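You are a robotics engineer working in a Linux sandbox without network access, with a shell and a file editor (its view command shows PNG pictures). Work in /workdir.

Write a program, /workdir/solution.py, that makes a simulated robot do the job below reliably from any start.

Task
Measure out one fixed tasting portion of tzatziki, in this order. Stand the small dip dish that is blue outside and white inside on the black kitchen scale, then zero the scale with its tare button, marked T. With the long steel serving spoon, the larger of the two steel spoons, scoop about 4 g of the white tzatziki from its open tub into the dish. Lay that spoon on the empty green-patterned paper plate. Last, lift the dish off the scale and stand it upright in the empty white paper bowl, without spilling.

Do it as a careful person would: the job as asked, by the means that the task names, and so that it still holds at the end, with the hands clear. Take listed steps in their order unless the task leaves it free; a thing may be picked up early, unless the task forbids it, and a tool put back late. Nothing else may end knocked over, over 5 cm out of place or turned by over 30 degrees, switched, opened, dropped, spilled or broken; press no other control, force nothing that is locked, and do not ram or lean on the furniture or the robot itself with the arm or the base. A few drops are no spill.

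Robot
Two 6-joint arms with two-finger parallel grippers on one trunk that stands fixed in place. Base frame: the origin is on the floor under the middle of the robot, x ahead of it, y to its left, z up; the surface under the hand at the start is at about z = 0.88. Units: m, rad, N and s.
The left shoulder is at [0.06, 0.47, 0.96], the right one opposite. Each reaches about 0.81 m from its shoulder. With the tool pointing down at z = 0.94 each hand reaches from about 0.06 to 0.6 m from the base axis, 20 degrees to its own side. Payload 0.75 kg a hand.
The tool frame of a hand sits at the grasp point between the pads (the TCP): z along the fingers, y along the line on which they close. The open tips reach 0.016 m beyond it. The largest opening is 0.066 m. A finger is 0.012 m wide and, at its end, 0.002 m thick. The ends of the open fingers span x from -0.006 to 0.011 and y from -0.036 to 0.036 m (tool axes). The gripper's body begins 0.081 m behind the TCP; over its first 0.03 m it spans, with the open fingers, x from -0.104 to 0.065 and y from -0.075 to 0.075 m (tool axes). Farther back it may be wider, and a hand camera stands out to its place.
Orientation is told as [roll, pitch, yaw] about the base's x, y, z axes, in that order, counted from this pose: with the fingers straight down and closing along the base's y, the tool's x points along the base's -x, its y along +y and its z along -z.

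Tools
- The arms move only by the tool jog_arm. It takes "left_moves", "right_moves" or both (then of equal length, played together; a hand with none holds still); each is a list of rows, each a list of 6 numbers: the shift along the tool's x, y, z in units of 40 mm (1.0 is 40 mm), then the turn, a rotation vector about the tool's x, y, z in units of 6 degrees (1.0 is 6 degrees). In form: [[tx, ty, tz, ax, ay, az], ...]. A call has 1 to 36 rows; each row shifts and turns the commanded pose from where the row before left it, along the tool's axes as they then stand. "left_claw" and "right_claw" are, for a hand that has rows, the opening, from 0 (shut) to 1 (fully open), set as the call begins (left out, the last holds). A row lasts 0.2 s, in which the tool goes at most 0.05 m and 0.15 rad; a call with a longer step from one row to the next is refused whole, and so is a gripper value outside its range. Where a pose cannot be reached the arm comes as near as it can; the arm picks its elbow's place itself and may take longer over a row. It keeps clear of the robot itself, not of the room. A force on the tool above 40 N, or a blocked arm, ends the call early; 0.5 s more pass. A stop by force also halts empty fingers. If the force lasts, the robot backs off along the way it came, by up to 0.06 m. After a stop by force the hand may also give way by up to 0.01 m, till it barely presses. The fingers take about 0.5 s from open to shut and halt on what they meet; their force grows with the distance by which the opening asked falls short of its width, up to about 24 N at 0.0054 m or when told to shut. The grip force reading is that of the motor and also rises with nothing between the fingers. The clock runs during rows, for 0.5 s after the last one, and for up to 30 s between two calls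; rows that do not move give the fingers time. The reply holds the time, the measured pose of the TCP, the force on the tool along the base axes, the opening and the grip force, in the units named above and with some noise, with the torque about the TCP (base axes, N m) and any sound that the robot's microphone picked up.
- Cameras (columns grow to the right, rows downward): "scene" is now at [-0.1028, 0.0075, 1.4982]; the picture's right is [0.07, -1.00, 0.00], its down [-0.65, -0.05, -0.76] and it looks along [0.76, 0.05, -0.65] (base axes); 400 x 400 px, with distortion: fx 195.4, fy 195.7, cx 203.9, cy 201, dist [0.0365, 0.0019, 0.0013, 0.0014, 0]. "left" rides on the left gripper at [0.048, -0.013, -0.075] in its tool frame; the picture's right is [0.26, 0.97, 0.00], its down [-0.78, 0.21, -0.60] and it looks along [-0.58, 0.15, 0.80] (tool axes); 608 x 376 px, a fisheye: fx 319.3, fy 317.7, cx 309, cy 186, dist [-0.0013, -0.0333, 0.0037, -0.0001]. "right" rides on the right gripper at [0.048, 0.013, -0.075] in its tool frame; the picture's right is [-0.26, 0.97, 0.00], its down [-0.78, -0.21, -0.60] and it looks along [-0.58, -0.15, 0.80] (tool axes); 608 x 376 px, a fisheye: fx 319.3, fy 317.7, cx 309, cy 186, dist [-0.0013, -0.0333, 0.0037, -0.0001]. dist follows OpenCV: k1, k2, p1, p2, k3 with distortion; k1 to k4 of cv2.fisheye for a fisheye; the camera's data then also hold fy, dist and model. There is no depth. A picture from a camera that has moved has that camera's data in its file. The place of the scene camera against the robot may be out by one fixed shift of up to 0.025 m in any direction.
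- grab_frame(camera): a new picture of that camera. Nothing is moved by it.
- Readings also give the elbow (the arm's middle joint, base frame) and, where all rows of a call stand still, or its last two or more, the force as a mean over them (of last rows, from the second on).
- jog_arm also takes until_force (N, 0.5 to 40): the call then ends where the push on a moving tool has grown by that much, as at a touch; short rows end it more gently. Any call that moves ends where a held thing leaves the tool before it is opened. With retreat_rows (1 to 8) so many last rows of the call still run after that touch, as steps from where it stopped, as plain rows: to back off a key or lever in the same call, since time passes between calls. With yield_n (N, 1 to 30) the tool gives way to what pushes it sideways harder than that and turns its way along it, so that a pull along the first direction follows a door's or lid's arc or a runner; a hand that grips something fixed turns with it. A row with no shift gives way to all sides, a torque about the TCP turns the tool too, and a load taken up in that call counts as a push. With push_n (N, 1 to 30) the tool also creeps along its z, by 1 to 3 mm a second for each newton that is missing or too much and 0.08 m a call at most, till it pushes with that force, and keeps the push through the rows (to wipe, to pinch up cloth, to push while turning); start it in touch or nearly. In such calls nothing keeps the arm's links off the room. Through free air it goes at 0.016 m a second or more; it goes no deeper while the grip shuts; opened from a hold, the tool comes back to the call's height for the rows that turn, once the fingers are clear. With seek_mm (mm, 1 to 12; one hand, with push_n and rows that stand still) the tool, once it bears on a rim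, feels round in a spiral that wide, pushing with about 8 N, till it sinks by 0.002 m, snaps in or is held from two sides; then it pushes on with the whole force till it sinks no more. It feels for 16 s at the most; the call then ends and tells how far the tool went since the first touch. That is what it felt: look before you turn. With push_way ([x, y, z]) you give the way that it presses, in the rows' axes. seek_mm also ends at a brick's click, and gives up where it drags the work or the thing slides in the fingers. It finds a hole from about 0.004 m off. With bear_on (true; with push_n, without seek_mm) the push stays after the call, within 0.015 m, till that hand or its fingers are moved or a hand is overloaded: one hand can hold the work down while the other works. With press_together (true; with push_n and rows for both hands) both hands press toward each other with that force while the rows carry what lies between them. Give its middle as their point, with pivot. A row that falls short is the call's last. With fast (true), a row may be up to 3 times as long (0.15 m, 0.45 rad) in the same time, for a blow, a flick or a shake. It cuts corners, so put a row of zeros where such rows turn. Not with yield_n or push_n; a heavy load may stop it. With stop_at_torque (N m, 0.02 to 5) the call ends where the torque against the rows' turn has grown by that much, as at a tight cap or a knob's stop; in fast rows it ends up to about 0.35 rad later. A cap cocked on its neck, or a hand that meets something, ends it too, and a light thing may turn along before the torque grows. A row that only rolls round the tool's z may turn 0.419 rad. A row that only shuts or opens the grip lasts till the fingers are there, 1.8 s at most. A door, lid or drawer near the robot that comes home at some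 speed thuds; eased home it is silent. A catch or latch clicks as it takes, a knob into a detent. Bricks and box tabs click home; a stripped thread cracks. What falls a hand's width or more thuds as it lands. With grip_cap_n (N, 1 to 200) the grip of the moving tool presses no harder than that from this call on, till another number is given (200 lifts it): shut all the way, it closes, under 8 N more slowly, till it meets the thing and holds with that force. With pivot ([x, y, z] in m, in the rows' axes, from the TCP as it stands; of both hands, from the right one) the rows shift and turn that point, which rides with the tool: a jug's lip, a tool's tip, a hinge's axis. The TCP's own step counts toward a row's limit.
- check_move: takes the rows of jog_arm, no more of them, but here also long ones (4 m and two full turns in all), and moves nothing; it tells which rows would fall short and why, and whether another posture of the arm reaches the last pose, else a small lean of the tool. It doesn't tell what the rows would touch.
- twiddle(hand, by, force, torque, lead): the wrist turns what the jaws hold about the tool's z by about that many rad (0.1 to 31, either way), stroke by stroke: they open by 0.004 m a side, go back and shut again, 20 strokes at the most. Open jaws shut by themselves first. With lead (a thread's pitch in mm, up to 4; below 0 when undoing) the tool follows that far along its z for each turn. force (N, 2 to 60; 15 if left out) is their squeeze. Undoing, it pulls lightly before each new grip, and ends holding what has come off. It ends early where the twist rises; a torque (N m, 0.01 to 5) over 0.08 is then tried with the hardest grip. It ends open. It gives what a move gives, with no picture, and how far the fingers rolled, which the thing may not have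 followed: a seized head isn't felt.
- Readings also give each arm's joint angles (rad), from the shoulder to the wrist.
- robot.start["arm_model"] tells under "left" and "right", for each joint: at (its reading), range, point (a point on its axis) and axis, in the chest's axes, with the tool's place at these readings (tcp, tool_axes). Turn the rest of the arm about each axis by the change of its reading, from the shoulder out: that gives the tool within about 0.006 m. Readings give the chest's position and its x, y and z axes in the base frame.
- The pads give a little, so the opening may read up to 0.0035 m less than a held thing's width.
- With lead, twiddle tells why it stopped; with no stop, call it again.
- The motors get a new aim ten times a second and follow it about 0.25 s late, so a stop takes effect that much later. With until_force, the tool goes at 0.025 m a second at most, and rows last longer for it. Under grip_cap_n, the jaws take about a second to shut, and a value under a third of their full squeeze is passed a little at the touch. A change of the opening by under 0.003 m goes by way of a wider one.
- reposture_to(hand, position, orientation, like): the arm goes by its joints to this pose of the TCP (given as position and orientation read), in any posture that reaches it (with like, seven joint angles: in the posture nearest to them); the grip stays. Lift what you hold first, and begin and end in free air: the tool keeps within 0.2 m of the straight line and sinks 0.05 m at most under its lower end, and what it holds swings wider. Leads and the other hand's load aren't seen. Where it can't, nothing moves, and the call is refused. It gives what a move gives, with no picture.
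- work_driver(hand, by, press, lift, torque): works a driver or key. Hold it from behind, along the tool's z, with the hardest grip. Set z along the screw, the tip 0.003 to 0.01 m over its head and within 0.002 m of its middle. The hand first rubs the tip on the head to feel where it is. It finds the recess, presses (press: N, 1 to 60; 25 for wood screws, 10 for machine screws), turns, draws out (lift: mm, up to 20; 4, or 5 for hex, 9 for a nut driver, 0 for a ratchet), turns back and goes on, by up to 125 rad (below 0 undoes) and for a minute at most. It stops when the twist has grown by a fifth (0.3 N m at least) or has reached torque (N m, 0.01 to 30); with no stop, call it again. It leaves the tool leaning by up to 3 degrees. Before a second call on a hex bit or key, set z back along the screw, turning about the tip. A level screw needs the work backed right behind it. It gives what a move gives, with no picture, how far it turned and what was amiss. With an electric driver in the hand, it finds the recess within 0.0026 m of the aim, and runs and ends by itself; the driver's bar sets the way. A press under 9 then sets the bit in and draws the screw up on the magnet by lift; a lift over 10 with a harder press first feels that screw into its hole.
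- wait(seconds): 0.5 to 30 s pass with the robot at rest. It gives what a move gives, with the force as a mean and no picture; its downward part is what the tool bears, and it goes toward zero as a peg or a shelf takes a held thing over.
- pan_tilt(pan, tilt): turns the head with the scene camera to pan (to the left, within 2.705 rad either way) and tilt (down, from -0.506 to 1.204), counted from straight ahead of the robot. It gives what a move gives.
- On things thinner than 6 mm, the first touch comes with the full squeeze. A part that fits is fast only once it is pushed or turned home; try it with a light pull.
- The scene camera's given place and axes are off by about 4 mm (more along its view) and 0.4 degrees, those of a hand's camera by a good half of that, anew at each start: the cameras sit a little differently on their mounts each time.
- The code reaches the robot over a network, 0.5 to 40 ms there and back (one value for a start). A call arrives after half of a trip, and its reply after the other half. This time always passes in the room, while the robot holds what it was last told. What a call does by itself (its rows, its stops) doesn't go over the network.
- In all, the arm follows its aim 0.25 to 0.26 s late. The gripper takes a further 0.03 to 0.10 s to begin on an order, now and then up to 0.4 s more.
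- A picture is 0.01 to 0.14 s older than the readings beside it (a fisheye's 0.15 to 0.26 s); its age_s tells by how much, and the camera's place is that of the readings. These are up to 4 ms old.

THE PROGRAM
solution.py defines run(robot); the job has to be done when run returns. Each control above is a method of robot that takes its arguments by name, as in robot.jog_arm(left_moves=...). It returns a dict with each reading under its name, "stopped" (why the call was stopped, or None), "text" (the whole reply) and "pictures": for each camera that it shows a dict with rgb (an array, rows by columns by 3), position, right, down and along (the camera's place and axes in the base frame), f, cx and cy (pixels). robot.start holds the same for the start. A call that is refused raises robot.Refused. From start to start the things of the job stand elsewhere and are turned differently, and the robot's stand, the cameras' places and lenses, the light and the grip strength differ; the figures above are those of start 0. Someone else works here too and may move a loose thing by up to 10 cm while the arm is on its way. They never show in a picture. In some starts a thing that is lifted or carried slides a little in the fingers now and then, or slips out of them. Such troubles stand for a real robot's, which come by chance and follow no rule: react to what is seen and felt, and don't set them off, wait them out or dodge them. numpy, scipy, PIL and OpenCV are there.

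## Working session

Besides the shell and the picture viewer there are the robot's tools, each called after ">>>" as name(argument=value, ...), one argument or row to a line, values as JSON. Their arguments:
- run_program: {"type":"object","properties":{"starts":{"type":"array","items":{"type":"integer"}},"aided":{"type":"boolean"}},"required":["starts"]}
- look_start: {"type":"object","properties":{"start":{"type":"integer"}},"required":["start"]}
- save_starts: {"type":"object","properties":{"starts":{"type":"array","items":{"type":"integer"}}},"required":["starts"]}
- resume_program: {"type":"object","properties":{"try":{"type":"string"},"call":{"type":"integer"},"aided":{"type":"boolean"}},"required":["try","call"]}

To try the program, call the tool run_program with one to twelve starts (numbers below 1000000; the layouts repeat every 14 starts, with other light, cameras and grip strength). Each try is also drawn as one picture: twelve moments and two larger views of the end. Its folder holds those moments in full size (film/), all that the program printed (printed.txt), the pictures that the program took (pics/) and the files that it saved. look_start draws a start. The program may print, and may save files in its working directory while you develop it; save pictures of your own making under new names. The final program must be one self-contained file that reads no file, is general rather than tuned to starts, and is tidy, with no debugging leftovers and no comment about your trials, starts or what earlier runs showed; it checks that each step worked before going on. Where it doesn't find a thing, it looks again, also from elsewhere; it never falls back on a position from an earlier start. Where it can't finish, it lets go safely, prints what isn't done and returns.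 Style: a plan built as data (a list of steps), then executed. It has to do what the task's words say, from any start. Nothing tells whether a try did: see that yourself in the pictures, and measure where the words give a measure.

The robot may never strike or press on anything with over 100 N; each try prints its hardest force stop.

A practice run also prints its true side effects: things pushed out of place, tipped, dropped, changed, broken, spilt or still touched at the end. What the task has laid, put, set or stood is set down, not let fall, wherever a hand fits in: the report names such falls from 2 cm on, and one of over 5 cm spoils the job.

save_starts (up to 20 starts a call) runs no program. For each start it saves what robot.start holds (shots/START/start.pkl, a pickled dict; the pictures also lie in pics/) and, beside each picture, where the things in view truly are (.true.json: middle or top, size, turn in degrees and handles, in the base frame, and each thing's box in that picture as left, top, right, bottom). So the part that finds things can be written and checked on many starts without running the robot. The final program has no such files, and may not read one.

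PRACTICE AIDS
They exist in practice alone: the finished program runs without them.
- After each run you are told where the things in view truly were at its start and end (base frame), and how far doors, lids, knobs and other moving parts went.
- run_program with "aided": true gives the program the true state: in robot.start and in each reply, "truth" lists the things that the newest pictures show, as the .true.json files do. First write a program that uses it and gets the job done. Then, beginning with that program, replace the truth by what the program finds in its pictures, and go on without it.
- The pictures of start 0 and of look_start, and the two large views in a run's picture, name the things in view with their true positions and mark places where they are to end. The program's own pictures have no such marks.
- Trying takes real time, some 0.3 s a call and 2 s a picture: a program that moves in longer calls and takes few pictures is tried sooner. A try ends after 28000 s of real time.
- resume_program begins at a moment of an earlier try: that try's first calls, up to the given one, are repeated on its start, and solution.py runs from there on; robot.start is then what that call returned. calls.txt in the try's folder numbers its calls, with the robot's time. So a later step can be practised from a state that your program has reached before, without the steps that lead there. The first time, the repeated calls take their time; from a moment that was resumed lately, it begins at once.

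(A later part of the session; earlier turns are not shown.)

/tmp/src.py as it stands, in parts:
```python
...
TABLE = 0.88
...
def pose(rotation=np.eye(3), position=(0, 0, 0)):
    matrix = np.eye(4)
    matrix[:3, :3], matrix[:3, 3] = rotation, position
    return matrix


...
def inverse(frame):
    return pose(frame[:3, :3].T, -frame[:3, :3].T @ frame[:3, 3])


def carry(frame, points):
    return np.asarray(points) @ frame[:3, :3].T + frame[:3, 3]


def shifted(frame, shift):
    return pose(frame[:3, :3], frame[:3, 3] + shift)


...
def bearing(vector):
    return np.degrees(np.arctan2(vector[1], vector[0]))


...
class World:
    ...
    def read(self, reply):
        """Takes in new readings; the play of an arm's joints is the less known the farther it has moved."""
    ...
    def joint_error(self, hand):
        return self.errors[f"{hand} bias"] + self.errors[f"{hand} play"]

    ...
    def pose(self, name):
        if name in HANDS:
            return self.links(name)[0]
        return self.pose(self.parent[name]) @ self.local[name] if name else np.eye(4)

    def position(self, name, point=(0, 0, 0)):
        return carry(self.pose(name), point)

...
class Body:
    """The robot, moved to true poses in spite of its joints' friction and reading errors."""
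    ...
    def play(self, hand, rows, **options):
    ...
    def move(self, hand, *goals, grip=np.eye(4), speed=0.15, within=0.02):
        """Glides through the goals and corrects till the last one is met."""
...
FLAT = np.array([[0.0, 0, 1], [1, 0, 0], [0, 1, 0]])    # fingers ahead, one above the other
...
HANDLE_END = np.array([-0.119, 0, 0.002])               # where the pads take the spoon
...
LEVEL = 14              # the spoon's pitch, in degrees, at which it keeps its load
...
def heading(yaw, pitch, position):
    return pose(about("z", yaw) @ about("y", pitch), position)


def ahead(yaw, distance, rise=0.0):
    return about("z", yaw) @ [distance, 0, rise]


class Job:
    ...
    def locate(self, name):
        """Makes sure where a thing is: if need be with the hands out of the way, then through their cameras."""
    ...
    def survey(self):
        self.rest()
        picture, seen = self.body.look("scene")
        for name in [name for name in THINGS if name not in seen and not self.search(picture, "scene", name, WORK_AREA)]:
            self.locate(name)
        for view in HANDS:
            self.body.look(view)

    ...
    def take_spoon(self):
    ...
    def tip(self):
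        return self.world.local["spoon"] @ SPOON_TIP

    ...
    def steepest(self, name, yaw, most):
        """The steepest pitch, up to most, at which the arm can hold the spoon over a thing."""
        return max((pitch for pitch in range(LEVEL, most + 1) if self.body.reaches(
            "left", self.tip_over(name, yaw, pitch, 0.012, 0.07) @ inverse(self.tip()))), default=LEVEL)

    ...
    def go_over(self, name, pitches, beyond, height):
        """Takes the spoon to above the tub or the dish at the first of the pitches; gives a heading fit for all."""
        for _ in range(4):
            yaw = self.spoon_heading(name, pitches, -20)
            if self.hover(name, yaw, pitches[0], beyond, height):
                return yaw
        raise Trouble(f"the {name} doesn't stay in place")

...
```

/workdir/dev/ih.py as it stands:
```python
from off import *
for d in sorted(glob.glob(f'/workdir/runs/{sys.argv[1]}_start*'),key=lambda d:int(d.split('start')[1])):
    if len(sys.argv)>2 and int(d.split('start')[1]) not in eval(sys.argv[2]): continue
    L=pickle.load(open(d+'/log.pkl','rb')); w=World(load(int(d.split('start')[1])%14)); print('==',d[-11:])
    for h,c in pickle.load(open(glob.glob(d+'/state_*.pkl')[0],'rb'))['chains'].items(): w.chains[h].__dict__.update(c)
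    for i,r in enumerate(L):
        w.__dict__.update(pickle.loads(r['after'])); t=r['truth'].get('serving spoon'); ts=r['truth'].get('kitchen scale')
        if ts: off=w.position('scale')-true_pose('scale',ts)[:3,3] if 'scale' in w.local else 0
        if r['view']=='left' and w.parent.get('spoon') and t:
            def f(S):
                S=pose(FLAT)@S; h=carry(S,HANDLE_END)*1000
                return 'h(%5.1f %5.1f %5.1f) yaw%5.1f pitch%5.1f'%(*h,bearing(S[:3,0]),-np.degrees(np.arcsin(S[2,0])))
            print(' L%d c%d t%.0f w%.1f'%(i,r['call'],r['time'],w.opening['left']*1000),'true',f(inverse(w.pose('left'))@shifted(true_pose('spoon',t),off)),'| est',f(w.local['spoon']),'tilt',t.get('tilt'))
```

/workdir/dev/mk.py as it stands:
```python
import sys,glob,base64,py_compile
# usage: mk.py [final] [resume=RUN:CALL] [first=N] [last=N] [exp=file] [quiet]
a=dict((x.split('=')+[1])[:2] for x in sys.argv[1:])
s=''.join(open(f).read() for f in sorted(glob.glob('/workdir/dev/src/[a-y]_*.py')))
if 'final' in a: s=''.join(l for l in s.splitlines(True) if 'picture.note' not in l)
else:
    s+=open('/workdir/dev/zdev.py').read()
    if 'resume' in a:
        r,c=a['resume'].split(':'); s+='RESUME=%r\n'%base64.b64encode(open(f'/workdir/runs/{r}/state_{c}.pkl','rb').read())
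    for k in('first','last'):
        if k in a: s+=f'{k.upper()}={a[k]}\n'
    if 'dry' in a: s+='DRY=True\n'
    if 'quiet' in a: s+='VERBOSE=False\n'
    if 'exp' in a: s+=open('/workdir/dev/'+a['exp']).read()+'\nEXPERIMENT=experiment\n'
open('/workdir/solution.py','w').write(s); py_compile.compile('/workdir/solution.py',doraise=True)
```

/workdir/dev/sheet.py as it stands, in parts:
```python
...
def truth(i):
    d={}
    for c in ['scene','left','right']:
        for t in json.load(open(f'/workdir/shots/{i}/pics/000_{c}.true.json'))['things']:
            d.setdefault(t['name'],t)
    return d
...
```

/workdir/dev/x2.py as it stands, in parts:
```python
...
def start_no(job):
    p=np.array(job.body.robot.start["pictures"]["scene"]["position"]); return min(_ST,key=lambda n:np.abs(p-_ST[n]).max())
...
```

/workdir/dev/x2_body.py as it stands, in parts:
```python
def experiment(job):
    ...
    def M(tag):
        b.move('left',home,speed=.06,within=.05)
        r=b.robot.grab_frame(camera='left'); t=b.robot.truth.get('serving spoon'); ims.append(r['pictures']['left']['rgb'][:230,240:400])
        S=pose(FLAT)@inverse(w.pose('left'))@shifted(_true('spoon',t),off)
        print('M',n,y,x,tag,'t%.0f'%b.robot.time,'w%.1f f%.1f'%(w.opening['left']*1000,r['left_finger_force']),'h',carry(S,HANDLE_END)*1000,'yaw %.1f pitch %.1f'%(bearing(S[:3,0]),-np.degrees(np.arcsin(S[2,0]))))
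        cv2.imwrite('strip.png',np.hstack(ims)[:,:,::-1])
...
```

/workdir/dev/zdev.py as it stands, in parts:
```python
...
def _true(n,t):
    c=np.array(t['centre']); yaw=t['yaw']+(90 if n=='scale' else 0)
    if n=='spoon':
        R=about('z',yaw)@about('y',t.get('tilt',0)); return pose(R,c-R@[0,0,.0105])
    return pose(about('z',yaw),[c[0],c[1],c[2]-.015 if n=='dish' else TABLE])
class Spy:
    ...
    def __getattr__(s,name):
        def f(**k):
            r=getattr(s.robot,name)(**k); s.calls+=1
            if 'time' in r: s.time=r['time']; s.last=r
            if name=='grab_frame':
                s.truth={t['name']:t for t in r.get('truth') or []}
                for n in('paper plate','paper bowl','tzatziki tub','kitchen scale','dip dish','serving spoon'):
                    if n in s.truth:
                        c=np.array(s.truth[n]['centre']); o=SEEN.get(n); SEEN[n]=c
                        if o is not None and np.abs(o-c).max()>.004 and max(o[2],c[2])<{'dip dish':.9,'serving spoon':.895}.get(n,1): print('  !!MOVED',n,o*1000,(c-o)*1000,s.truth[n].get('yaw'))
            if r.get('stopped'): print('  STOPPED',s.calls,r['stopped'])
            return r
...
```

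View /workdir/runs/049_start2/film.png

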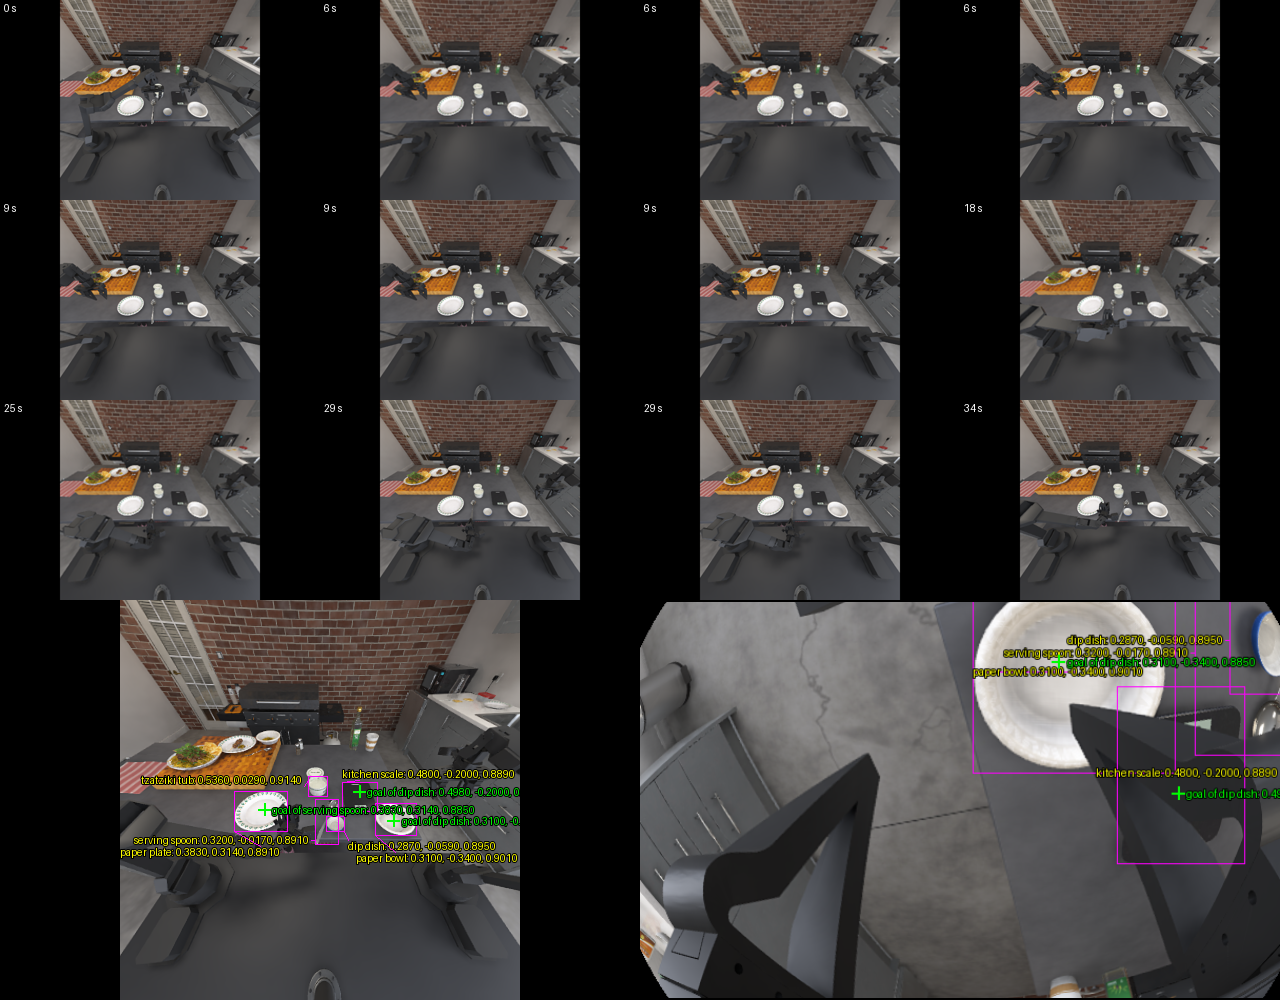

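```bash
cd /workdir/dev && sed -i "s/r\['left_finger_force'\]/b.robot.last.get('left_finger_force',0)/" x2_body.py && python3 - <<'E'
import re
s=open('zdev.py').read()
s=s.replace("if 'time' in r: s.time=r['time']; s.last=r","if 'time' in r: s.time=r['time']\n            if 'left_width' in r: s.last=r")
open('zdev.py','w').write(s)
E
cat sn.py x2_body.py > x2.py; python3 mk.py exp=x2.py quiet; python3 ih.py 049 | cut -c1-140
```

```text
== /049_start1
 L9 c21 t27 w1.9 true h(  2.3  -2.4   0.6) yaw -0.7 pitch  2.8 | est h( -0.5  -1.5   0.3) yaw -0.9 pitch  3.4 tilt 12
 L12 c26 t33 w1.9 true h(  2.9  -2.9   2.0) yaw -0.4 pitch  4.4 | est h( -0.6  -1.2   0.8) yaw -1.2 pitch  4.3 tilt 15
== /049_start2
 L9 c22 t29 w1.7 true h(  1.6  -3.9   0.0) yaw -0.2 pitch  3.1 | est h( -1.4  -2.3   1.8) yaw  0.1 pitch  3.9 tilt 12
== /049_start3
 L9 c21 t27 w2.0 true h( -0.8  -2.1  -0.5) yaw -0.4 pitch  3.2 | est h( -0.5   0.3   0.7) yaw -1.1 pitch  4.0 tilt 12
 L12 c26 t33 w1.8 true h( -0.4  -2.7   0.6) yaw -0.5 pitch  4.5 | est h( -1.2   0.5   1.3) yaw -1.2 pitch  4.8 tilt 14
== /049_start5
 L9 c21 t28 w1.8 true h( -7.1   5.2   2.0) yaw -0.5 pitch  3.7 | est h(-10.6   4.1   1.7) yaw  0.1 pitch  3.6 tilt 13
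 L12 c26 t34 w1.9 true h( -6.1   3.8   1.6) yaw  0.1 pitch  5.0 | est h(-10.7   4.2   1.2) yaw  0.1 pitch  5.4 tilt 15
== /049_start6
 L9 c22 t29 w2.0 true h( -8.8  -2.7   1.9) yaw -0.5 pitch  4.3 | est h(-11.9  -1.7   0.7) yaw -0.8 pitch  4.1 tilt 13
 L12 c27 t35 w2.0 true h( -8.0  -1.1   1.8) yaw -1.3 pitch  6.0 | est h(-12.0  -1.7   0.4) yaw -1.7 pitch  5.1 tilt 16
== /049_start7
 L9 c21 t28 w1.7 true h(  0.6  -5.2  -0.0) yaw -1.2 pitch  2.8 | est h( -2.0  -6.7   0.1) yaw -0.3 pitch  3.0 tilt 12
 L12 c26 t34 w1.7 true h(  1.6  -6.4   2.6) yaw -0.7 pitch  5.3 | est h( -4.6  -6.7   2.5) yaw -0.6 pitch  5.6 tilt 16
== 049_start12
 L9 c20 t25 w1.8 true h(  0.1   2.3   0.7) yaw -0.6 pitch  4.1 | est h( -2.2   3.8   0.0) yaw -0.8 pitch  3.7 tilt 13
 L12 c25 t31 w1.8 true h(  0.4   3.4   1.9) yaw -0.6 pitch  4.8 | est h( -2.3   3.9   0.3) yaw -0.7 pitch  4.8 tilt 15
== 049_start14
 L9 c21 t30 w1.8 true h(  2.5   5.7   1.3) yaw -0.9 pitch  4.1 | est h( -0.8   4.0   0.7) yaw -0.8 pitch  4.1 tilt 13
 L12 c26 t36 w1.8 true h(  6.7   5.2   1.3) yaw -0.6 pitch  2.4 | est h( -0.6   4.2   1.1) yaw -0.2 pitch  3.7 tilt 12
```

>>> run_program(
  starts=[12,14,1,2,3,5,6,7],
  aided=true,
)

```text
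start 12: the program ran to its end; ended at 144 s after 69 calls; force stops 0; side effects: serving spoon is still touched; picture: runs/050_start12/film.png
truly, at the start (base frame, m): dip dish middle [0.276, -0.058, 0.895], turned -100.0 degrees; kitchen scale pan top [0.498, -0.1, 0.898], turned -90.0 degrees; kitchen scale tare button middle [0.394, -0.155, 0.899], slid to -0.0 (shut 0.0, open 0.002); serving spoon middle [0.315, 0.183, 0.89], turned 0.0 degrees; tzatziki tub middle [0.525, 0.141, 0.914], turned -98.0 degrees; paper plate middle [0.381, 0.395, 0.891], turned -5.0 degrees; paper bowl middle [0.31, -0.24, 0.901], turned -90.0 degrees; kitchen scale middle [0.48, -0.1, 0.889], turned -90.0 degrees; tzatziki tub lid middle [0.7, 0.15, 0.885], turned -90.0 degrees
truly, at the end (base frame, m): dip dish middle [0.276, -0.058, 0.895], turned -100.0 degrees; kitchen scale pan top [0.498, -0.1, 0.898], turned -90.0 degrees; kitchen scale tare button middle [0.394, -0.155, 0.899], slid to -0.0 (shut 0.0, open 0.002); serving spoon middle [0.423, 0.159, 1.005], turned -15.0 degrees; tzatziki tub middle [0.525, 0.141, 0.914], turned -98.0 degrees; paper plate middle [0.381, 0.395, 0.891], turned -5.0 degrees; paper bowl middle [0.31, -0.24, 0.901], turned -90.0 degrees; kitchen scale middle [0.48, -0.1, 0.889], turned -90.0 degrees; tzatziki tub lid middle [0.7, 0.15, 0.885], turned -90.0 degrees
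truly, parts that move: kitchen scale tare button slides from 0 (shut) to 2 (open) mm: -0 at the start, -0 to -0 on the way, -0 at the end
.....................................................................................................................................................................................................................................................................................................................................................................................................................................................................................................................................................................................................................................................................................................................................................................................................................................................................................................................................................................................................................................................................................................................................................................................................................................................................................................................................................................................................................................................................................................................................................................................................................................................................................................................................................................................................................................................................................................................................................................................................................................................................................................................................................................................................................................................................................................................................................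..............................................................................................................................................................................................................................................

start 14: the program ran to its end; ended at 94 s after 44 calls; force stops 0; side effects: none; picture: runs/050_start14/film.png
truly, at the start (base frame, m): dip dish middle [0.316, -0.06, 0.895], turned 111.0 degrees; kitchen scale pan top [0.548, -0.15, 0.898], turned -90.0 degrees; kitchen scale tare button middle [0.444, -0.205, 0.899], slid to -0.0 (shut 0.0, open 0.002); serving spoon middle [0.365, 0.133, 0.89], turned 0.0 degrees; tzatziki tub middle [0.544, 0.027, 0.914], turned -4.0 degrees; paper plate middle [0.368, 0.309, 0.891], turned 1.0 degrees; paper bowl middle [0.36, -0.29, 0.901], turned -90.0 degrees; kitchen scale middle [0.53, -0.15, 0.889], turned -90.0 degrees
truly, at the end (base frame, m): dip dish middle [0.316, -0.06, 0.895], turned 111.0 degrees; kitchen scale pan top [0.548, -0.15, 0.898], turned -90.0 degrees; serving spoon middle [0.524, 0.101, 0.957], turned -79.0 degrees; tzatziki tub middle [0.544, 0.027, 0.914], turned -4.0 degrees; paper plate middle [0.368, 0.309, 0.891], turned 1.0 degrees; paper bowl middle [0.36, -0.29, 0.901], turned -90.0 degrees; kitchen scale middle [0.53, -0.15, 0.889], turned -90.0 degrees
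truly, parts that move: kitchen scale tare button slides from 0 (shut) to 2 (open) mm: -0 at the start, -0 to -0 on the way, -0 at the end
.....................................................................................................................................................................................................................................................................................................................................................................................................................................................................................................................................................................................................................................................................................................................................................................................................................................................................................................................................................................................................................................................................................................................................................................................................................................................................................................................................................................................................................................................................................................................................................................................................................................................................................................................................................................................................................................................................................................................................................................................................................................................................................................................................................................................................................................................................................................................................................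..............................................................................................................................................................................................................................................

start 1: the program ran to its end; ended at 112 s after 54 calls; force stops 0; side effects: none; picture: runs/050_start1/film.png
truly, at the start (base frame, m): dip dish middle [0.302, -0.028, 0.895], turned 179.0 degrees; kitchen scale pan top [0.498, -0.15, 0.898], turned -90.0 degrees; kitchen scale tare button middle [0.394, -0.205, 0.899], slid to -0.0 (shut 0.0, open 0.002); serving spoon middle [0.315, 0.133, 0.89], turned 0.0 degrees; tzatziki tub middle [0.496, 0.02, 0.914], turned 97.0 degrees; paper plate middle [0.371, 0.425, 0.891], turned -17.0 degrees; paper bowl middle [0.31, -0.29, 0.901], turned -90.0 degrees; kitchen scale middle [0.48, -0.15, 0.889], turned -90.0 degrees
truly, at the end (base frame, m): dip dish middle [0.303, -0.031, 0.895], turned -178.0 degrees; kitchen scale pan top [0.498, -0.15, 0.898], turned -90.0 degrees; serving spoon middle [0.425, -0.003, 0.954], turned 20.0 degrees; tzatziki tub middle [0.496, 0.02, 0.914], turned 97.0 degrees; paper plate middle [0.371, 0.425, 0.891], turned -17.0 degrees; paper bowl middle [0.31, -0.29, 0.901], turned -90.0 degrees; kitchen scale middle [0.48, -0.15, 0.889], turned -90.0 degrees; tzatziki tub lid middle [0.7, 0.1, 0.885], turned -90.0 degrees
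truly, parts that move: kitchen scale tare button slides from 0 (shut) to 2 (open) mm: -0 at the start, -0 to -0 on the way, -0 at the end
.....................................................................................................................................................................................................................................................................................................................................................................................................................................................................................................................................................................................................................................................................................................................................................................................................................................................................................................................................................................................................................................................................................................................................................................................................................................................................................................................................................................................................................................................................................................................................................................................................................................................................................................................................................................................................................................................................................................................................................................................................................................................................................................................................................................................................................................................................................................................................................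..............................................................................................................................................................................................................................................

start 2: the program ran to its end; ended at 150 s after 72 calls; force stops 0; side effects: serving spoon is still touched; picture: runs/050_start2/film.png
truly, at the start (base frame, m): dip dish middle [0.287, -0.058, 0.895], turned 33.0 degrees; kitchen scale pan top [0.498, -0.2, 0.898], turned -90.0 degrees; kitchen scale tare button middle [0.394, -0.255, 0.899], slid to -0.0 (shut 0.0, open 0.002); serving spoon middle [0.315, 0.083, 0.89], turned 0.0 degrees; tzatziki tub middle [0.536, 0.029, 0.914], turned 83.0 degrees; paper plate middle [0.383, 0.314, 0.891], turned -82.0 degrees; paper bowl middle [0.31, -0.34, 0.901], turned -90.0 degrees; kitchen scale middle [0.48, -0.2, 0.889], turned -90.0 degrees
truly, at the end (base frame, m): dip dish middle [0.287, -0.058, 0.895], turned 33.0 degrees; kitchen scale pan top [0.498, -0.2, 0.898], turned -90.0 degrees; serving spoon middle [0.441, 0.063, 1.006], turned -27.0 degrees; tzatziki tub middle [0.536, 0.029, 0.914], turned 83.0 degrees; paper plate middle [0.383, 0.314, 0.891], turned -82.0 degrees; paper bowl middle [0.31, -0.34, 0.901], turned -90.0 degrees; kitchen scale middle [0.48, -0.2, 0.889], turned -90.0 degrees; tzatziki tub lid middle [0.7, 0.05, 0.885], turned -90.0 degrees
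truly, parts that move: kitchen scale tare button slides from 0 (shut) to 2 (open) mm: -0 at the start, -0 to -0 on the way, -0 at the end
.....................................................................................................................................................................................................................................................................................................................................................................................................................................................................................................................................................................................................................................................................................................................................................................................................................................................................................................................................................................................................................................................................................................................................................................................................................................................................................................................................................................................................................................................................................................................................................................................................................................................................................................................................................................................................................................................................................................................................................................................................................................................................................................................................................................................................................................................................................................................................................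..............................................................................................................................................................................................................................................

start 3: the program ran to its end; ended at 147 s after 71 calls; force stops 0; side effects: serving spoon is still touched; picture: runs/050_start3/film.png
truly, at the start (base frame, m): dip dish middle [0.268, 0.035, 0.895], turned -114.0 degrees; kitchen scale pan top [0.498, -0.1, 0.898], turned -90.0 degrees; kitchen scale tare button middle [0.394, -0.155, 0.899], slid to -0.0 (shut 0.0, open 0.002); serving spoon middle [0.315, 0.183, 0.89], turned 0.0 degrees; tzatziki tub middle [0.51, 0.067, 0.914], turned -167.0 degrees; paper plate middle [0.396, 0.373, 0.891], turned -178.0 degrees; paper bowl middle [0.31, -0.24, 0.901], turned -90.0 degrees; kitchen scale middle [0.48, -0.1, 0.889], turned -90.0 degrees; tzatziki tub lid middle [0.7, 0.15, 0.885], turned -90.0 degrees
truly, at the end (base frame, m): dip dish middle [0.268, 0.035, 0.895], turned -114.0 degrees; kitchen scale pan top [0.498, -0.1, 0.898], turned -90.0 degrees; kitchen scale tare button middle [0.394, -0.155, 0.899], slid to -0.0 (shut 0.0, open 0.002); serving spoon middle [0.415, 0.106, 1.004], turned -20.0 degrees; tzatziki tub middle [0.51, 0.067, 0.914], turned -167.0 degrees; paper plate middle [0.396, 0.373, 0.891], turned -178.0 degrees; paper bowl middle [0.31, -0.24, 0.901], turned -90.0 degrees; kitchen scale middle [0.48, -0.1, 0.889], turned -90.0 degrees; tzatziki tub lid middle [0.7, 0.15, 0.885], turned -90.0 degrees
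truly, parts that move: kitchen scale tare button slides from 0 (shut) to 2 (open) mm: -0 at the start, -0 to -0 on the way, -0 at the end
.....................................................................................................................................................................................................................................................................................................................................................................................................................................................................................................................................................................................................................................................................................................................................................................................................................................................................................................................................................................................................................................................................................................................................................................................................................................................................................................................................................................................................................................................................................................................................................................................................................................................................................................................................................................................................................................................................................................................................................................................................................................................................................................................................................................................................................................................................................................................................................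..............................................................................................................................................................................................................................................

start 5: the program ran to its end; ended at 145 s after 68 calls; force stops 0; side effects: none; picture: runs/050_start5/film.png
truly, at the start (base frame, m): dip dish middle [0.288, -0.125, 0.895], turned 168.0 degrees; kitchen scale pan top [0.498, -0.15, 0.898], turned -90.0 degrees; kitchen scale tare button middle [0.394, -0.205, 0.899], slid to -0.0 (shut 0.0, open 0.002); serving spoon middle [0.315, 0.133, 0.89], turned 0.0 degrees; tzatziki tub middle [0.552, 0.069, 0.914], turned -179.0 degrees; paper plate middle [0.366, 0.341, 0.891], turned -87.0 degrees; paper bowl middle [0.31, -0.29, 0.901], turned -90.0 degrees; kitchen scale middle [0.48, -0.15, 0.889], turned -90.0 degrees
truly, at the end (base frame, m): dip dish middle [0.288, -0.125, 0.895], turned 168.0 degrees; kitchen scale pan top [0.498, -0.15, 0.898], turned -90.0 degrees; serving spoon middle [0.499, 0.126, 0.954], turned -51.0 degrees; tzatziki tub middle [0.552, 0.069, 0.914], turned -179.0 degrees; paper plate middle [0.366, 0.341, 0.891], turned -87.0 degrees; paper bowl middle [0.31, -0.29, 0.901], turned -90.0 degrees; kitchen scale middle [0.48, -0.15, 0.889], turned -90.0 degrees; tzatziki tub lid middle [0.7, 0.1, 0.885], turned -90.0 degrees
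truly, parts that move: kitchen scale tare button slides from 0 (shut) to 2 (open) mm: -0 at the start, -0 to -0 on the way, -0 at the end
.....................................................................................................................................................................................................................................................................................................................................................................................................................................................................................................................................................................................................................................................................................................................................................................................................................................................................................................................................................................................................................................................................................................................................................................................................................................................................................................................................................................................................................................................................................................................................................................................................................................................................................................................................................................................................................................................................................................................................................................................................................................................................................................................................................................................................................................................................................................................................................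..............................................................................................................................................................................................................................................

start 6: the program ran to its end; ended at 147 s after 71 calls; force stops 0; side effects: serving spoon is still touched; picture: runs/050_start6/film.png
truly, at the start (base frame, m): dip dish middle [0.284, -0.179, 0.895], turned 81.0 degrees; kitchen scale pan top [0.498, -0.2, 0.898], turned -90.0 degrees; kitchen scale tare button middle [0.394, -0.255, 0.899], slid to -0.0 (shut 0.0, open 0.002); serving spoon middle [0.315, 0.083, 0.89], turned 0.0 degrees; tzatziki tub middle [0.559, -0.001, 0.914], turned 76.0 degrees; paper plate middle [0.352, 0.306, 0.891], turned -4.0 degrees; paper bowl middle [0.31, -0.34, 0.901], turned -90.0 degrees; kitchen scale middle [0.48, -0.2, 0.889], turned -90.0 degrees
truly, at the end (base frame, m): dip dish middle [0.284, -0.179, 0.895], turned 81.0 degrees; kitchen scale pan top [0.498, -0.2, 0.898], turned -90.0 degrees; serving spoon middle [0.468, 0.04, 1.006], turned -28.0 degrees; tzatziki tub middle [0.559, -0.001, 0.914], turned 76.0 degrees; paper plate middle [0.352, 0.306, 0.891], turned -4.0 degrees; paper bowl middle [0.31, -0.34, 0.901], turned -90.0 degrees; kitchen scale middle [0.48, -0.2, 0.889], turned -90.0 degrees; tzatziki tub lid middle [0.7, 0.05, 0.885], turned -90.0 degrees
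truly, parts that move: kitchen scale tare button slides from 0 (shut) to 2 (open) mm: -0 at the start, -0 to -0 on the way, -0 at the end
.....................................................................................................................................................................................................................................................................................................................................................................................................................................................................................................................................................................................................................................................................................................................................................................................................................................................................................................................................................................................................................................................................................................................................................................................................................................................................................................................................................................................................................................................................................................................................................................................................................................................................................................................................................................................................................................................................................................................................................................................................................................................................................................................................................................................................................................................................................................................................................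..............................................................................................................................................................................................................................................

start 7: the program ran to its end; ended at 151 s after 72 calls; force stops 0; side effects: serving spoon is still touched; serving spoon does not stay where it was left; picture: runs/050_start7/film.png
truly, at the start (base frame, m): dip dish middle [0.28, -0.113, 0.895], turned -45.0 degrees; kitchen scale pan top [0.498, -0.2, 0.898], turned -90.0 degrees; kitchen scale tare button middle [0.394, -0.255, 0.899], slid to -0.0 (shut 0.0, open 0.002); serving spoon middle [0.315, 0.083, 0.89], turned 0.0 degrees; tzatziki tub middle [0.525, 0.02, 0.914], turned 0.0 degrees; paper plate middle [0.352, 0.29, 0.891], turned 162.0 degrees; paper bowl middle [0.31, -0.34, 0.901], turned -90.0 degrees; kitchen scale middle [0.48, -0.2, 0.889], turned -90.0 degrees
truly, at the end (base frame, m): dip dish middle [0.28, -0.113, 0.895], turned -45.0 degrees; kitchen scale pan top [0.498, -0.2, 0.898], turned -90.0 degrees; serving spoon middle [0.429, 0.061, 1.006], turned -19.0 degrees; tzatziki tub middle [0.525, 0.02, 0.914], turned 0.0 degrees; paper plate middle [0.352, 0.29, 0.891], turned 162.0 degrees; paper bowl middle [0.31, -0.34, 0.901], turned -90.0 degrees; kitchen scale middle [0.48, -0.2, 0.889], turned -90.0 degrees; tzatziki tub lid middle [0.7, 0.05, 0.885], turned -90.0 degrees
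truly, parts that move: kitchen scale tare button slides from 0 (shut) to 2 (open) mm: -0 at the start, -0 to -0 on the way, -0 at the end
.....................................................................................................................................................................................................................................................................................................................................................................................................................................................................................................................................................................................................................................................................................................................................................................................................................................................................................................................................................................................................................................................................................................................................................................................................................................................................................................................................................................................................................................................................................................................................................................................................................................................................................................................................................................................................................................................................................................................................................................................................................................................................................................................................................................................................................................................................................................................................................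..............................................................................................................................................................................................................................................
```

```bash
cd /workdir/dev && for n in 12 14 1 2 3 5 6 7; do grep -E "^M |STOPPED" ../runs/050_start$n/printed.txt | sed -E 's/ +/ /g' | cut -c1-110; done; python3 - <<'E'
import cv2,numpy as np
ims=[cv2.imread(f'/workdir/runs/050_start{n}/strip.png') for n in (12,14,1,2,3,5,6,7)]
ims=[np.pad(i[:190],((0,0),(0,1280-i.shape[1]),(0,0))) for i in ims]
cv2.imwrite('/workdir/view/a.png',np.vstack(ims))
E
```

```text
M 12 3 -119 start t33 w1.8 f33.2 h [0.4 2. 2.1] yaw -1.1 pitch 5.1
M 12 3 -119 wait t49 w1.8 f33.3 h [1.4 3.4 0.5] yaw -1.2 pitch 5.0
M 12 3 -119 steep still 62 t69 w1.8 f33.3 h [2.5 7.8 2.4] yaw -4.0 pitch 5.3
M 12 3 -119 steep rock t84 w1.8 f33.0 h [1.4 8.2 0.4] yaw -4.1 pitch 4.5
M 12 3 -119 pulses t104 w1.8 f33.0 h [ 2.7 13.7 1.8] yaw -6.8 pitch 5.0
M 12 3 -119 sideways t110 w1.7 f33.4 h [ 2.3 13.1 -0. ] yaw -6.6 pitch 4.3
M 12 3 -119 steep rock t125 w1.7 f33.0 h [ 2.6 13.5 1.1] yaw -6.3 pitch 4.4
M 12 3 -119 pulses t144 w1.7 f33.1 h [ 2.8 13.9 0.8] yaw -5.8 pitch 4.3
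M 14 3 -119 start t36 w1.8 f32.4 h [2.3 6.4 0.3] yaw -1.7 pitch 4.5
M 14 3 -119 wait t53 w1.8 f32.8 h [2.6 5.3 0.2] yaw -1.7 pitch 4.6
M 14 3 -119 steep still 61 t72 w1.8 f33.5 h [3.1 8.3 2.3] yaw -2.5 pitch 5.1
M 14 3 -119 steep rock t87 w1.8 f33.1 h [3.3 7.9 1.1] yaw -2.8 pitch 4.6
 STOPPED 44 stopped in row 7 (left hand): the held thing left the tool; the commanded pose is now the measured
M 1 -3 -119 start t37 w1.9 f33.0 h [ 2.9 -5.4 0.5] yaw -0.1 pitch 3.7
M 1 -3 -119 wait t53 w1.9 f32.9 h [ 2.5 -6.2 2. ] yaw 0.1 pitch 3.9
M 1 -3 -119 steep still 62 t73 w1.5 f32.8 h [ 2.9 -11.1 1.5] yaw 1.7 pitch 4.3
M 1 -3 -119 steep rock t88 w1.5 f33.1 h [ 3.3 -10.5 0.3] yaw 1.1 pitch 3.7
M 1 -3 -119 pulses t108 w1.5 f33.1 h [ 3.7 -11.3 0.6] yaw 2.0 pitch 3.4
 STOPPED 54 stopped in row 22 (left hand): the held thing left the tool; the commanded pose is now the measure
M 2 -3 -119 start t38 w2.0 f33.0 h [ 3. -3.3 1.5] yaw -1.1 pitch 4.7
M 2 -3 -119 wait t54 w2.0 f33.4 h [ 3.4 -3.9 2. ] yaw -0.9 pitch 4.7
M 2 -3 -119 steep still 62 t74 w2.0 f33.4 h [ 3.4 -1.5 1.4] yaw -1.0 pitch 4.9
M 2 -3 -119 steep rock t90 w1.7 f33.0 h [4. 0.5 2.3] yaw -2.4 pitch 4.8
M 2 -3 -119 pulses t109 w1.7 f32.9 h [4.8 7.9 1.7] yaw -6.9 pitch 4.7
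M 2 -3 -119 sideways t116 w1.7 f33.2 h [4.8 7.9 1.4] yaw -7.6 pitch 4.5
M 2 -3 -119 steep rock t131 w2.0 f33.3 h [4.4 8.6 0.8] yaw -8.0 pitch 4.0
M 2 -3 -119 pulses t150 w1.7 f33.0 h [ 6. 13.2 0.2] yaw -9.0 pitch 3.8
M 3 0 -119 start t36 w2.0 f33.4 h [ 1.4 -0.5 1.7] yaw -0.1 pitch 4.6
M 3 0 -119 wait t53 w1.8 f33.4 h [ 1.2 -1.7 1.2] yaw 1.1 pitch 4.4
M 3 0 -119 steep still 62 t73 w1.8 f32.4 h [ 1.2 -0. 0.2] yaw 0.0 pitch 3.8
M 3 0 -119 steep rock t88 w1.8 f32.8 h [ 1.4 1. -0.3] yaw -0.1 pitch 4.1
M 3 0 -119 pulses t106 w1.8 f33.1 h [1.2 2.9 0.9] yaw -0.1 pitch 4.6
M 3 0 -119 sideways t113 w1.8 f33.2 h [ 1.4 1.7 -0.4] yaw 0.2 pitch 3.9
M 3 0 -119 steep rock t128 w1.8 f32.8 h [2. 2.2 2. ] yaw 0.3 pitch 4.4
M 3 0 -119 pulses t147 w1.8 f32.9 h [1.7 4.9 1.6] yaw -0.8 pitch 4.3
M 5 3 -108 start t37 w1.9 f32.8 h [4.3 4.3 0.9] yaw -0.8 pitch 5.2
M 5 3 -108 wait t53 w1.9 f33.4 h [3.9 5.2 0.3] yaw -0.9 pitch 5.2
M 5 3 -108 steep still 62 t73 w1.9 f32.5 h [4.7 8.8 1.3] yaw -1.4 pitch 5.7
M 5 3 -108 steep rock t88 w1.9 f33.0 h [4.7 7.4 0.9] yaw 0.5 pitch 5.3
M 5 3 -108 pulses t107 w1.9 f32.5 h [ 5.3 11.9 0.1] yaw -0.3 pitch 5.1
M 5 3 -108 sideways t113 w1.9 f33.2 h [ 5.4 13. 0.2] yaw -0.8 pitch 5.3
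M 5 3 -108 steep rock t128 w1.7 f33.1 h [ 7.1 16.9 -0.5] yaw -1.5 pitch 4.8
 STOPPED 68 stopped in row 5 (left hand): the held thing left the tool; the commanded pose is now the measured
M 6 -2 -108 start t38 w2.3 f21.8 h [ 3.6 -1.3 -0.6] yaw -0.6 pitch 6.5
M 6 -2 -108 wait t55 w2.3 f22.6 h [ 3. 0.6 -0.3] yaw -1.6 pitch 6.2
M 6 -2 -108 steep still 61 t74 w2.3 f21.6 h [ 3. -0. -0.9] yaw -1.4 pitch 6.2
M 6 -2 -108 steep rock t89 w2.3 f22.4 h [3.8 0.6 0.6] yaw -2.3 pitch 6.5
M 6 -2 -108 pulses t108 w2.3 f22.0 h [ 4.5 1.4 -0.2] yaw -2.4 pitch 6.3
M 6 -2 -108 sideways t114 w2.3 f21.7 h [4.2 3.1 0.8] yaw -3.4 pitch 6.3
M 6 -2 -108 steep rock t129 w2.3 f21.9 h [5. 4.8 0.4] yaw -3.5 pitch 6.3
M 6 -2 -108 pulses t148 w2.3 f22.4 h [ 5.6 5.2 -0.6] yaw -3.0 pitch 6.0
M 7 -7 -119 start t40 w1.7 f29.2 h [ 3.1 -5. 2.4] yaw -1.1 pitch 4.8
M 7 -7 -119 wait t56 w1.7 f28.7 h [ 3.6 -3.7 1.5] yaw -1.3 pitch 4.5
M 7 -7 -119 steep still 62 t76 w1.7 f28.6 h [ 3.7 -4.1 1.9] yaw -0.3 pitch 5.1
M 7 -7 -119 steep rock t91 w1.7 f29.3 h [ 3.2 -4.8 -0.1] yaw -0.1 pitch 4.3
M 7 -7 -119 pulses t110 w1.7 f29.0 h [ 3.3 -1.7 0.8] yaw -0.2 pitch 4.4
M 7 -7 -119 sideways t117 w1.7 f29.1 h [ 4.2 -2.4 2.5] yaw -0.1 pitch 4.9
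M 7 -7 -119 steep rock t132 w1.7 f29.4 h [ 3.7 -2.2 1.2] yaw -0.0 pitch 4.4
M 7 -7 -119 pulses t151 w2.0 f28.8 h [ 4.5 -0.7 -0.9] yaw 0.9 pitch 3.8
```

View /workdir/view/a.png

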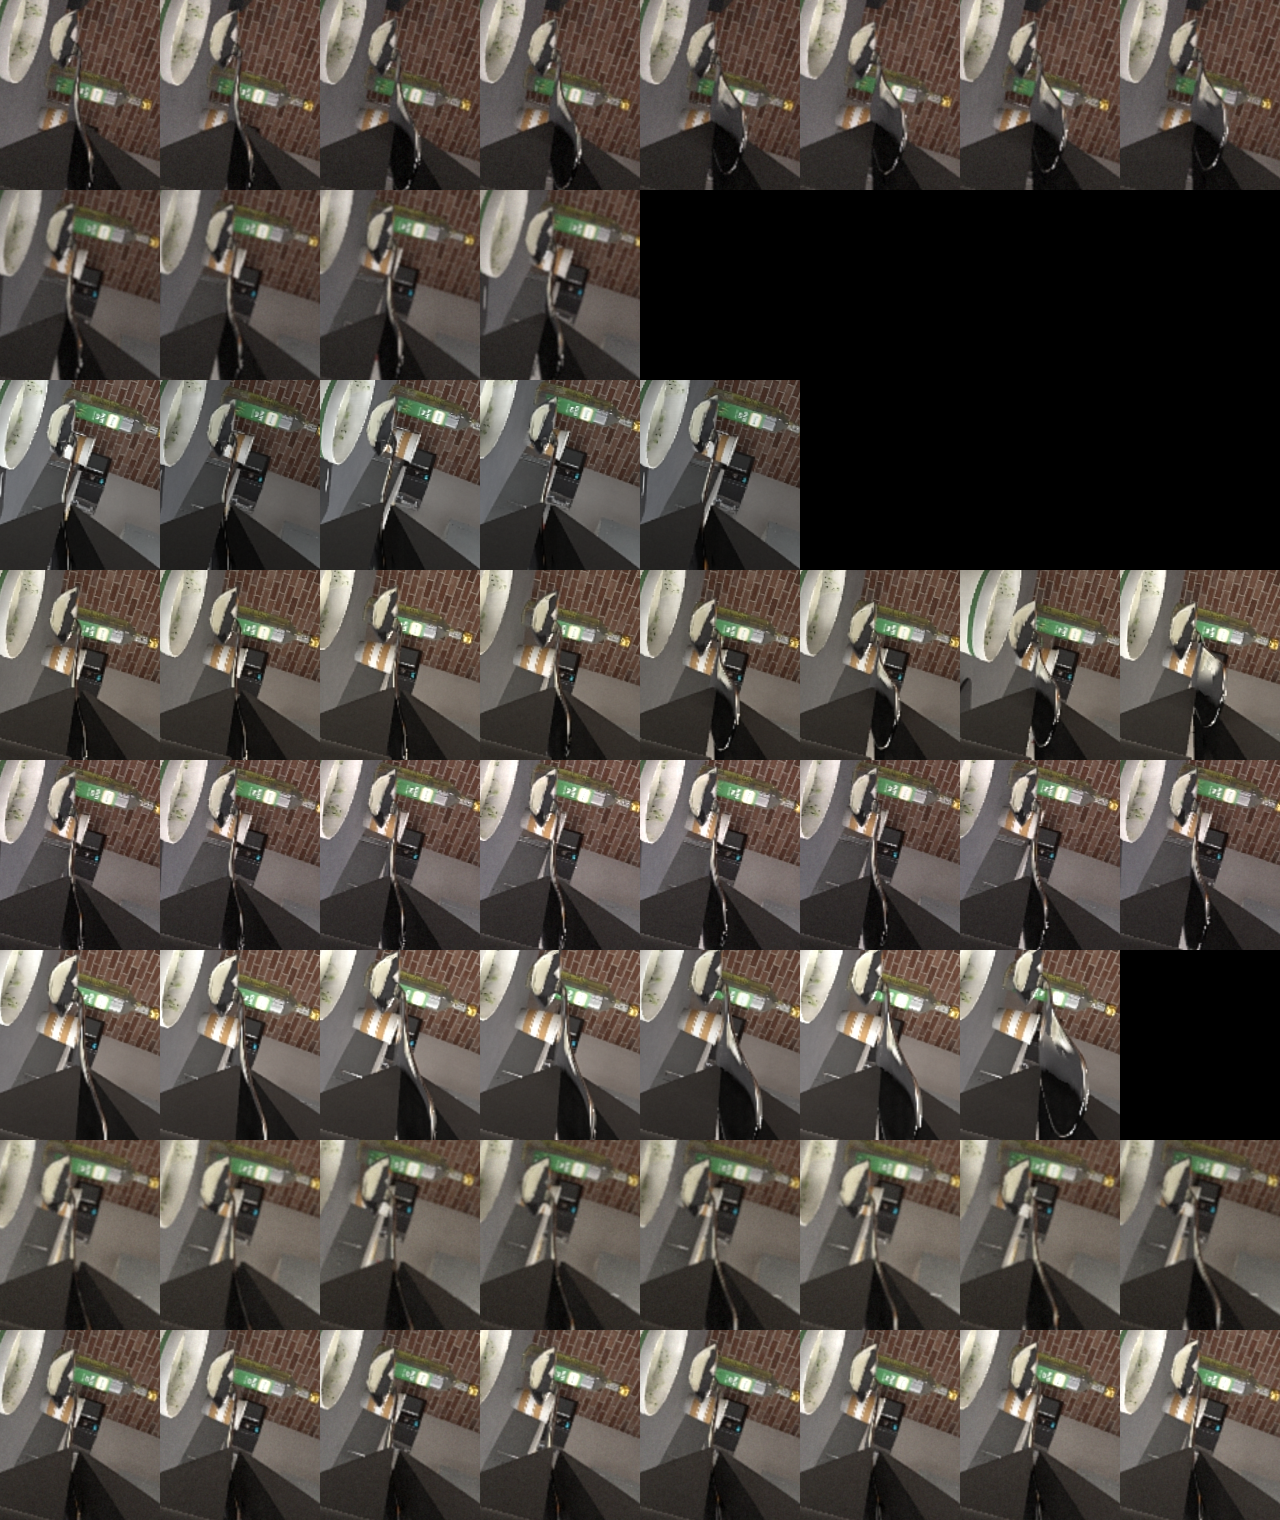

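```bash
cd /workdir/dev && cat > x2_body.py <<'E'
VAR={12:(3,-119,6),14:(3,-119,6),1:(3,-119,6),2:(3,-119,10),5:(3,-119,10),3:(3,-119,10),13:(3,-119,15),18:(3,-119,15),15:(3,-119,15)}
def experiment(job):
    global VERBOSE,PAD,HANDLE_END
    VERBOSE=False; w,b=job.world,job.body; n=start_no(job)
    y,x,cap=VAR[n]
    PAD=pose(position=(y/1000,0,0)); HANDLE_END=np.array([x/1000,0,.002])
    Job.spoon_overhangs=lambda job,e: job.world.position("spoon",(-.119,0,0))[0]<e-.012
    Body.set_claw=lambda s,hand,o: s.play(hand,[[0]*6]*(4 if o else 8),**{f"{hand}_claw":o},grip_cap_n=cap)
    job.survey(); job.take_spoon(); job.locate('tub')
    yaw=job.go_over("tub",(LEVEL,52),.025,.1); st=job.steepest("tub",yaw,62)
    home=w.pose('left'); err=w.joint_error('left').copy(); tip=job.tip(); tub=w.position('tub'); ims=[]
    off=w.position('scale')-_true('scale',b._ts)[:3,3]
    def at(p,h=.1,s=0): return heading(yaw,p,[*(tub+ahead(yaw,.01)+ahead(yaw+90,s))[:2],TABLE+h])
    def go(*g,speed=.06): b.move('left',*g,grip=tip,speed=speed,within=.05)
    def M(tag):
        b.move('left',home,speed=.06,within=.05); t0=[t for t in b.robot.last.get('truth') or [] if 'serving' in t['name']]
        r=b.robot.grab_frame(camera='left'); t=b.robot.truth.get('serving spoon'); ims.append(r['pictures']['left']['rgb'][:230,240:400])
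        S=pose(FLAT)@inverse(w.pose('left'))@shifted(_true('spoon',t),off)
        print('M',n,y,x,cap,tag,'t%.0f'%b.robot.time,'w%.1f f%.1f'%(w.opening['left']*1000,b.robot.last.get('left_finger_force',0)),'h',carry(S,HANDLE_END)*1000,'yaw %.1f pitch %.1f'%(bearing(S[:3,0]),-np.degrees(np.arcsin(S[2,0]))))
        if len(ims)==2: print('T0',t0,t)
        cv2.imwrite('strip.png',np.hstack(ims)[:,:,::-1])
    M('start')
    for k in range(3):
        go(at(st)); go(*[at(st-5),at(st),at(st),at(st)]*2,speed=.1); M('steep')
        go(at(28))
        for i in range(8): go(at(30),at(30),at(30),at(23),speed=.11)
        M('pulses')
E
cat sn.py x2_body.py > x2.py; python3 mk.py exp=x2.py quiet
cat > m.sh <<'E'
#!/bin/bash
for d in $(ls -d /workdir/runs/$1_start*); do grep -E "^M |STOPPED|Error|Trouble" $d/printed.txt | sed -E 's/ +/ /g; s/\[ /[/' | awk '/^M /{if(!h){h=1; printf "%s (%s %s %s) %s %s:",$2,$3,$4,$5,$8,$9}; gsub(/[\[\]]/,""); printf " | %.0f,%.0f y%.0f p%.0f",$11,$12,$15,$17; next} {printf " <%s>",substr($0,1,70)} END{print ""}'; done
E
chmod +x m.sh
```

```text
(no output)
```

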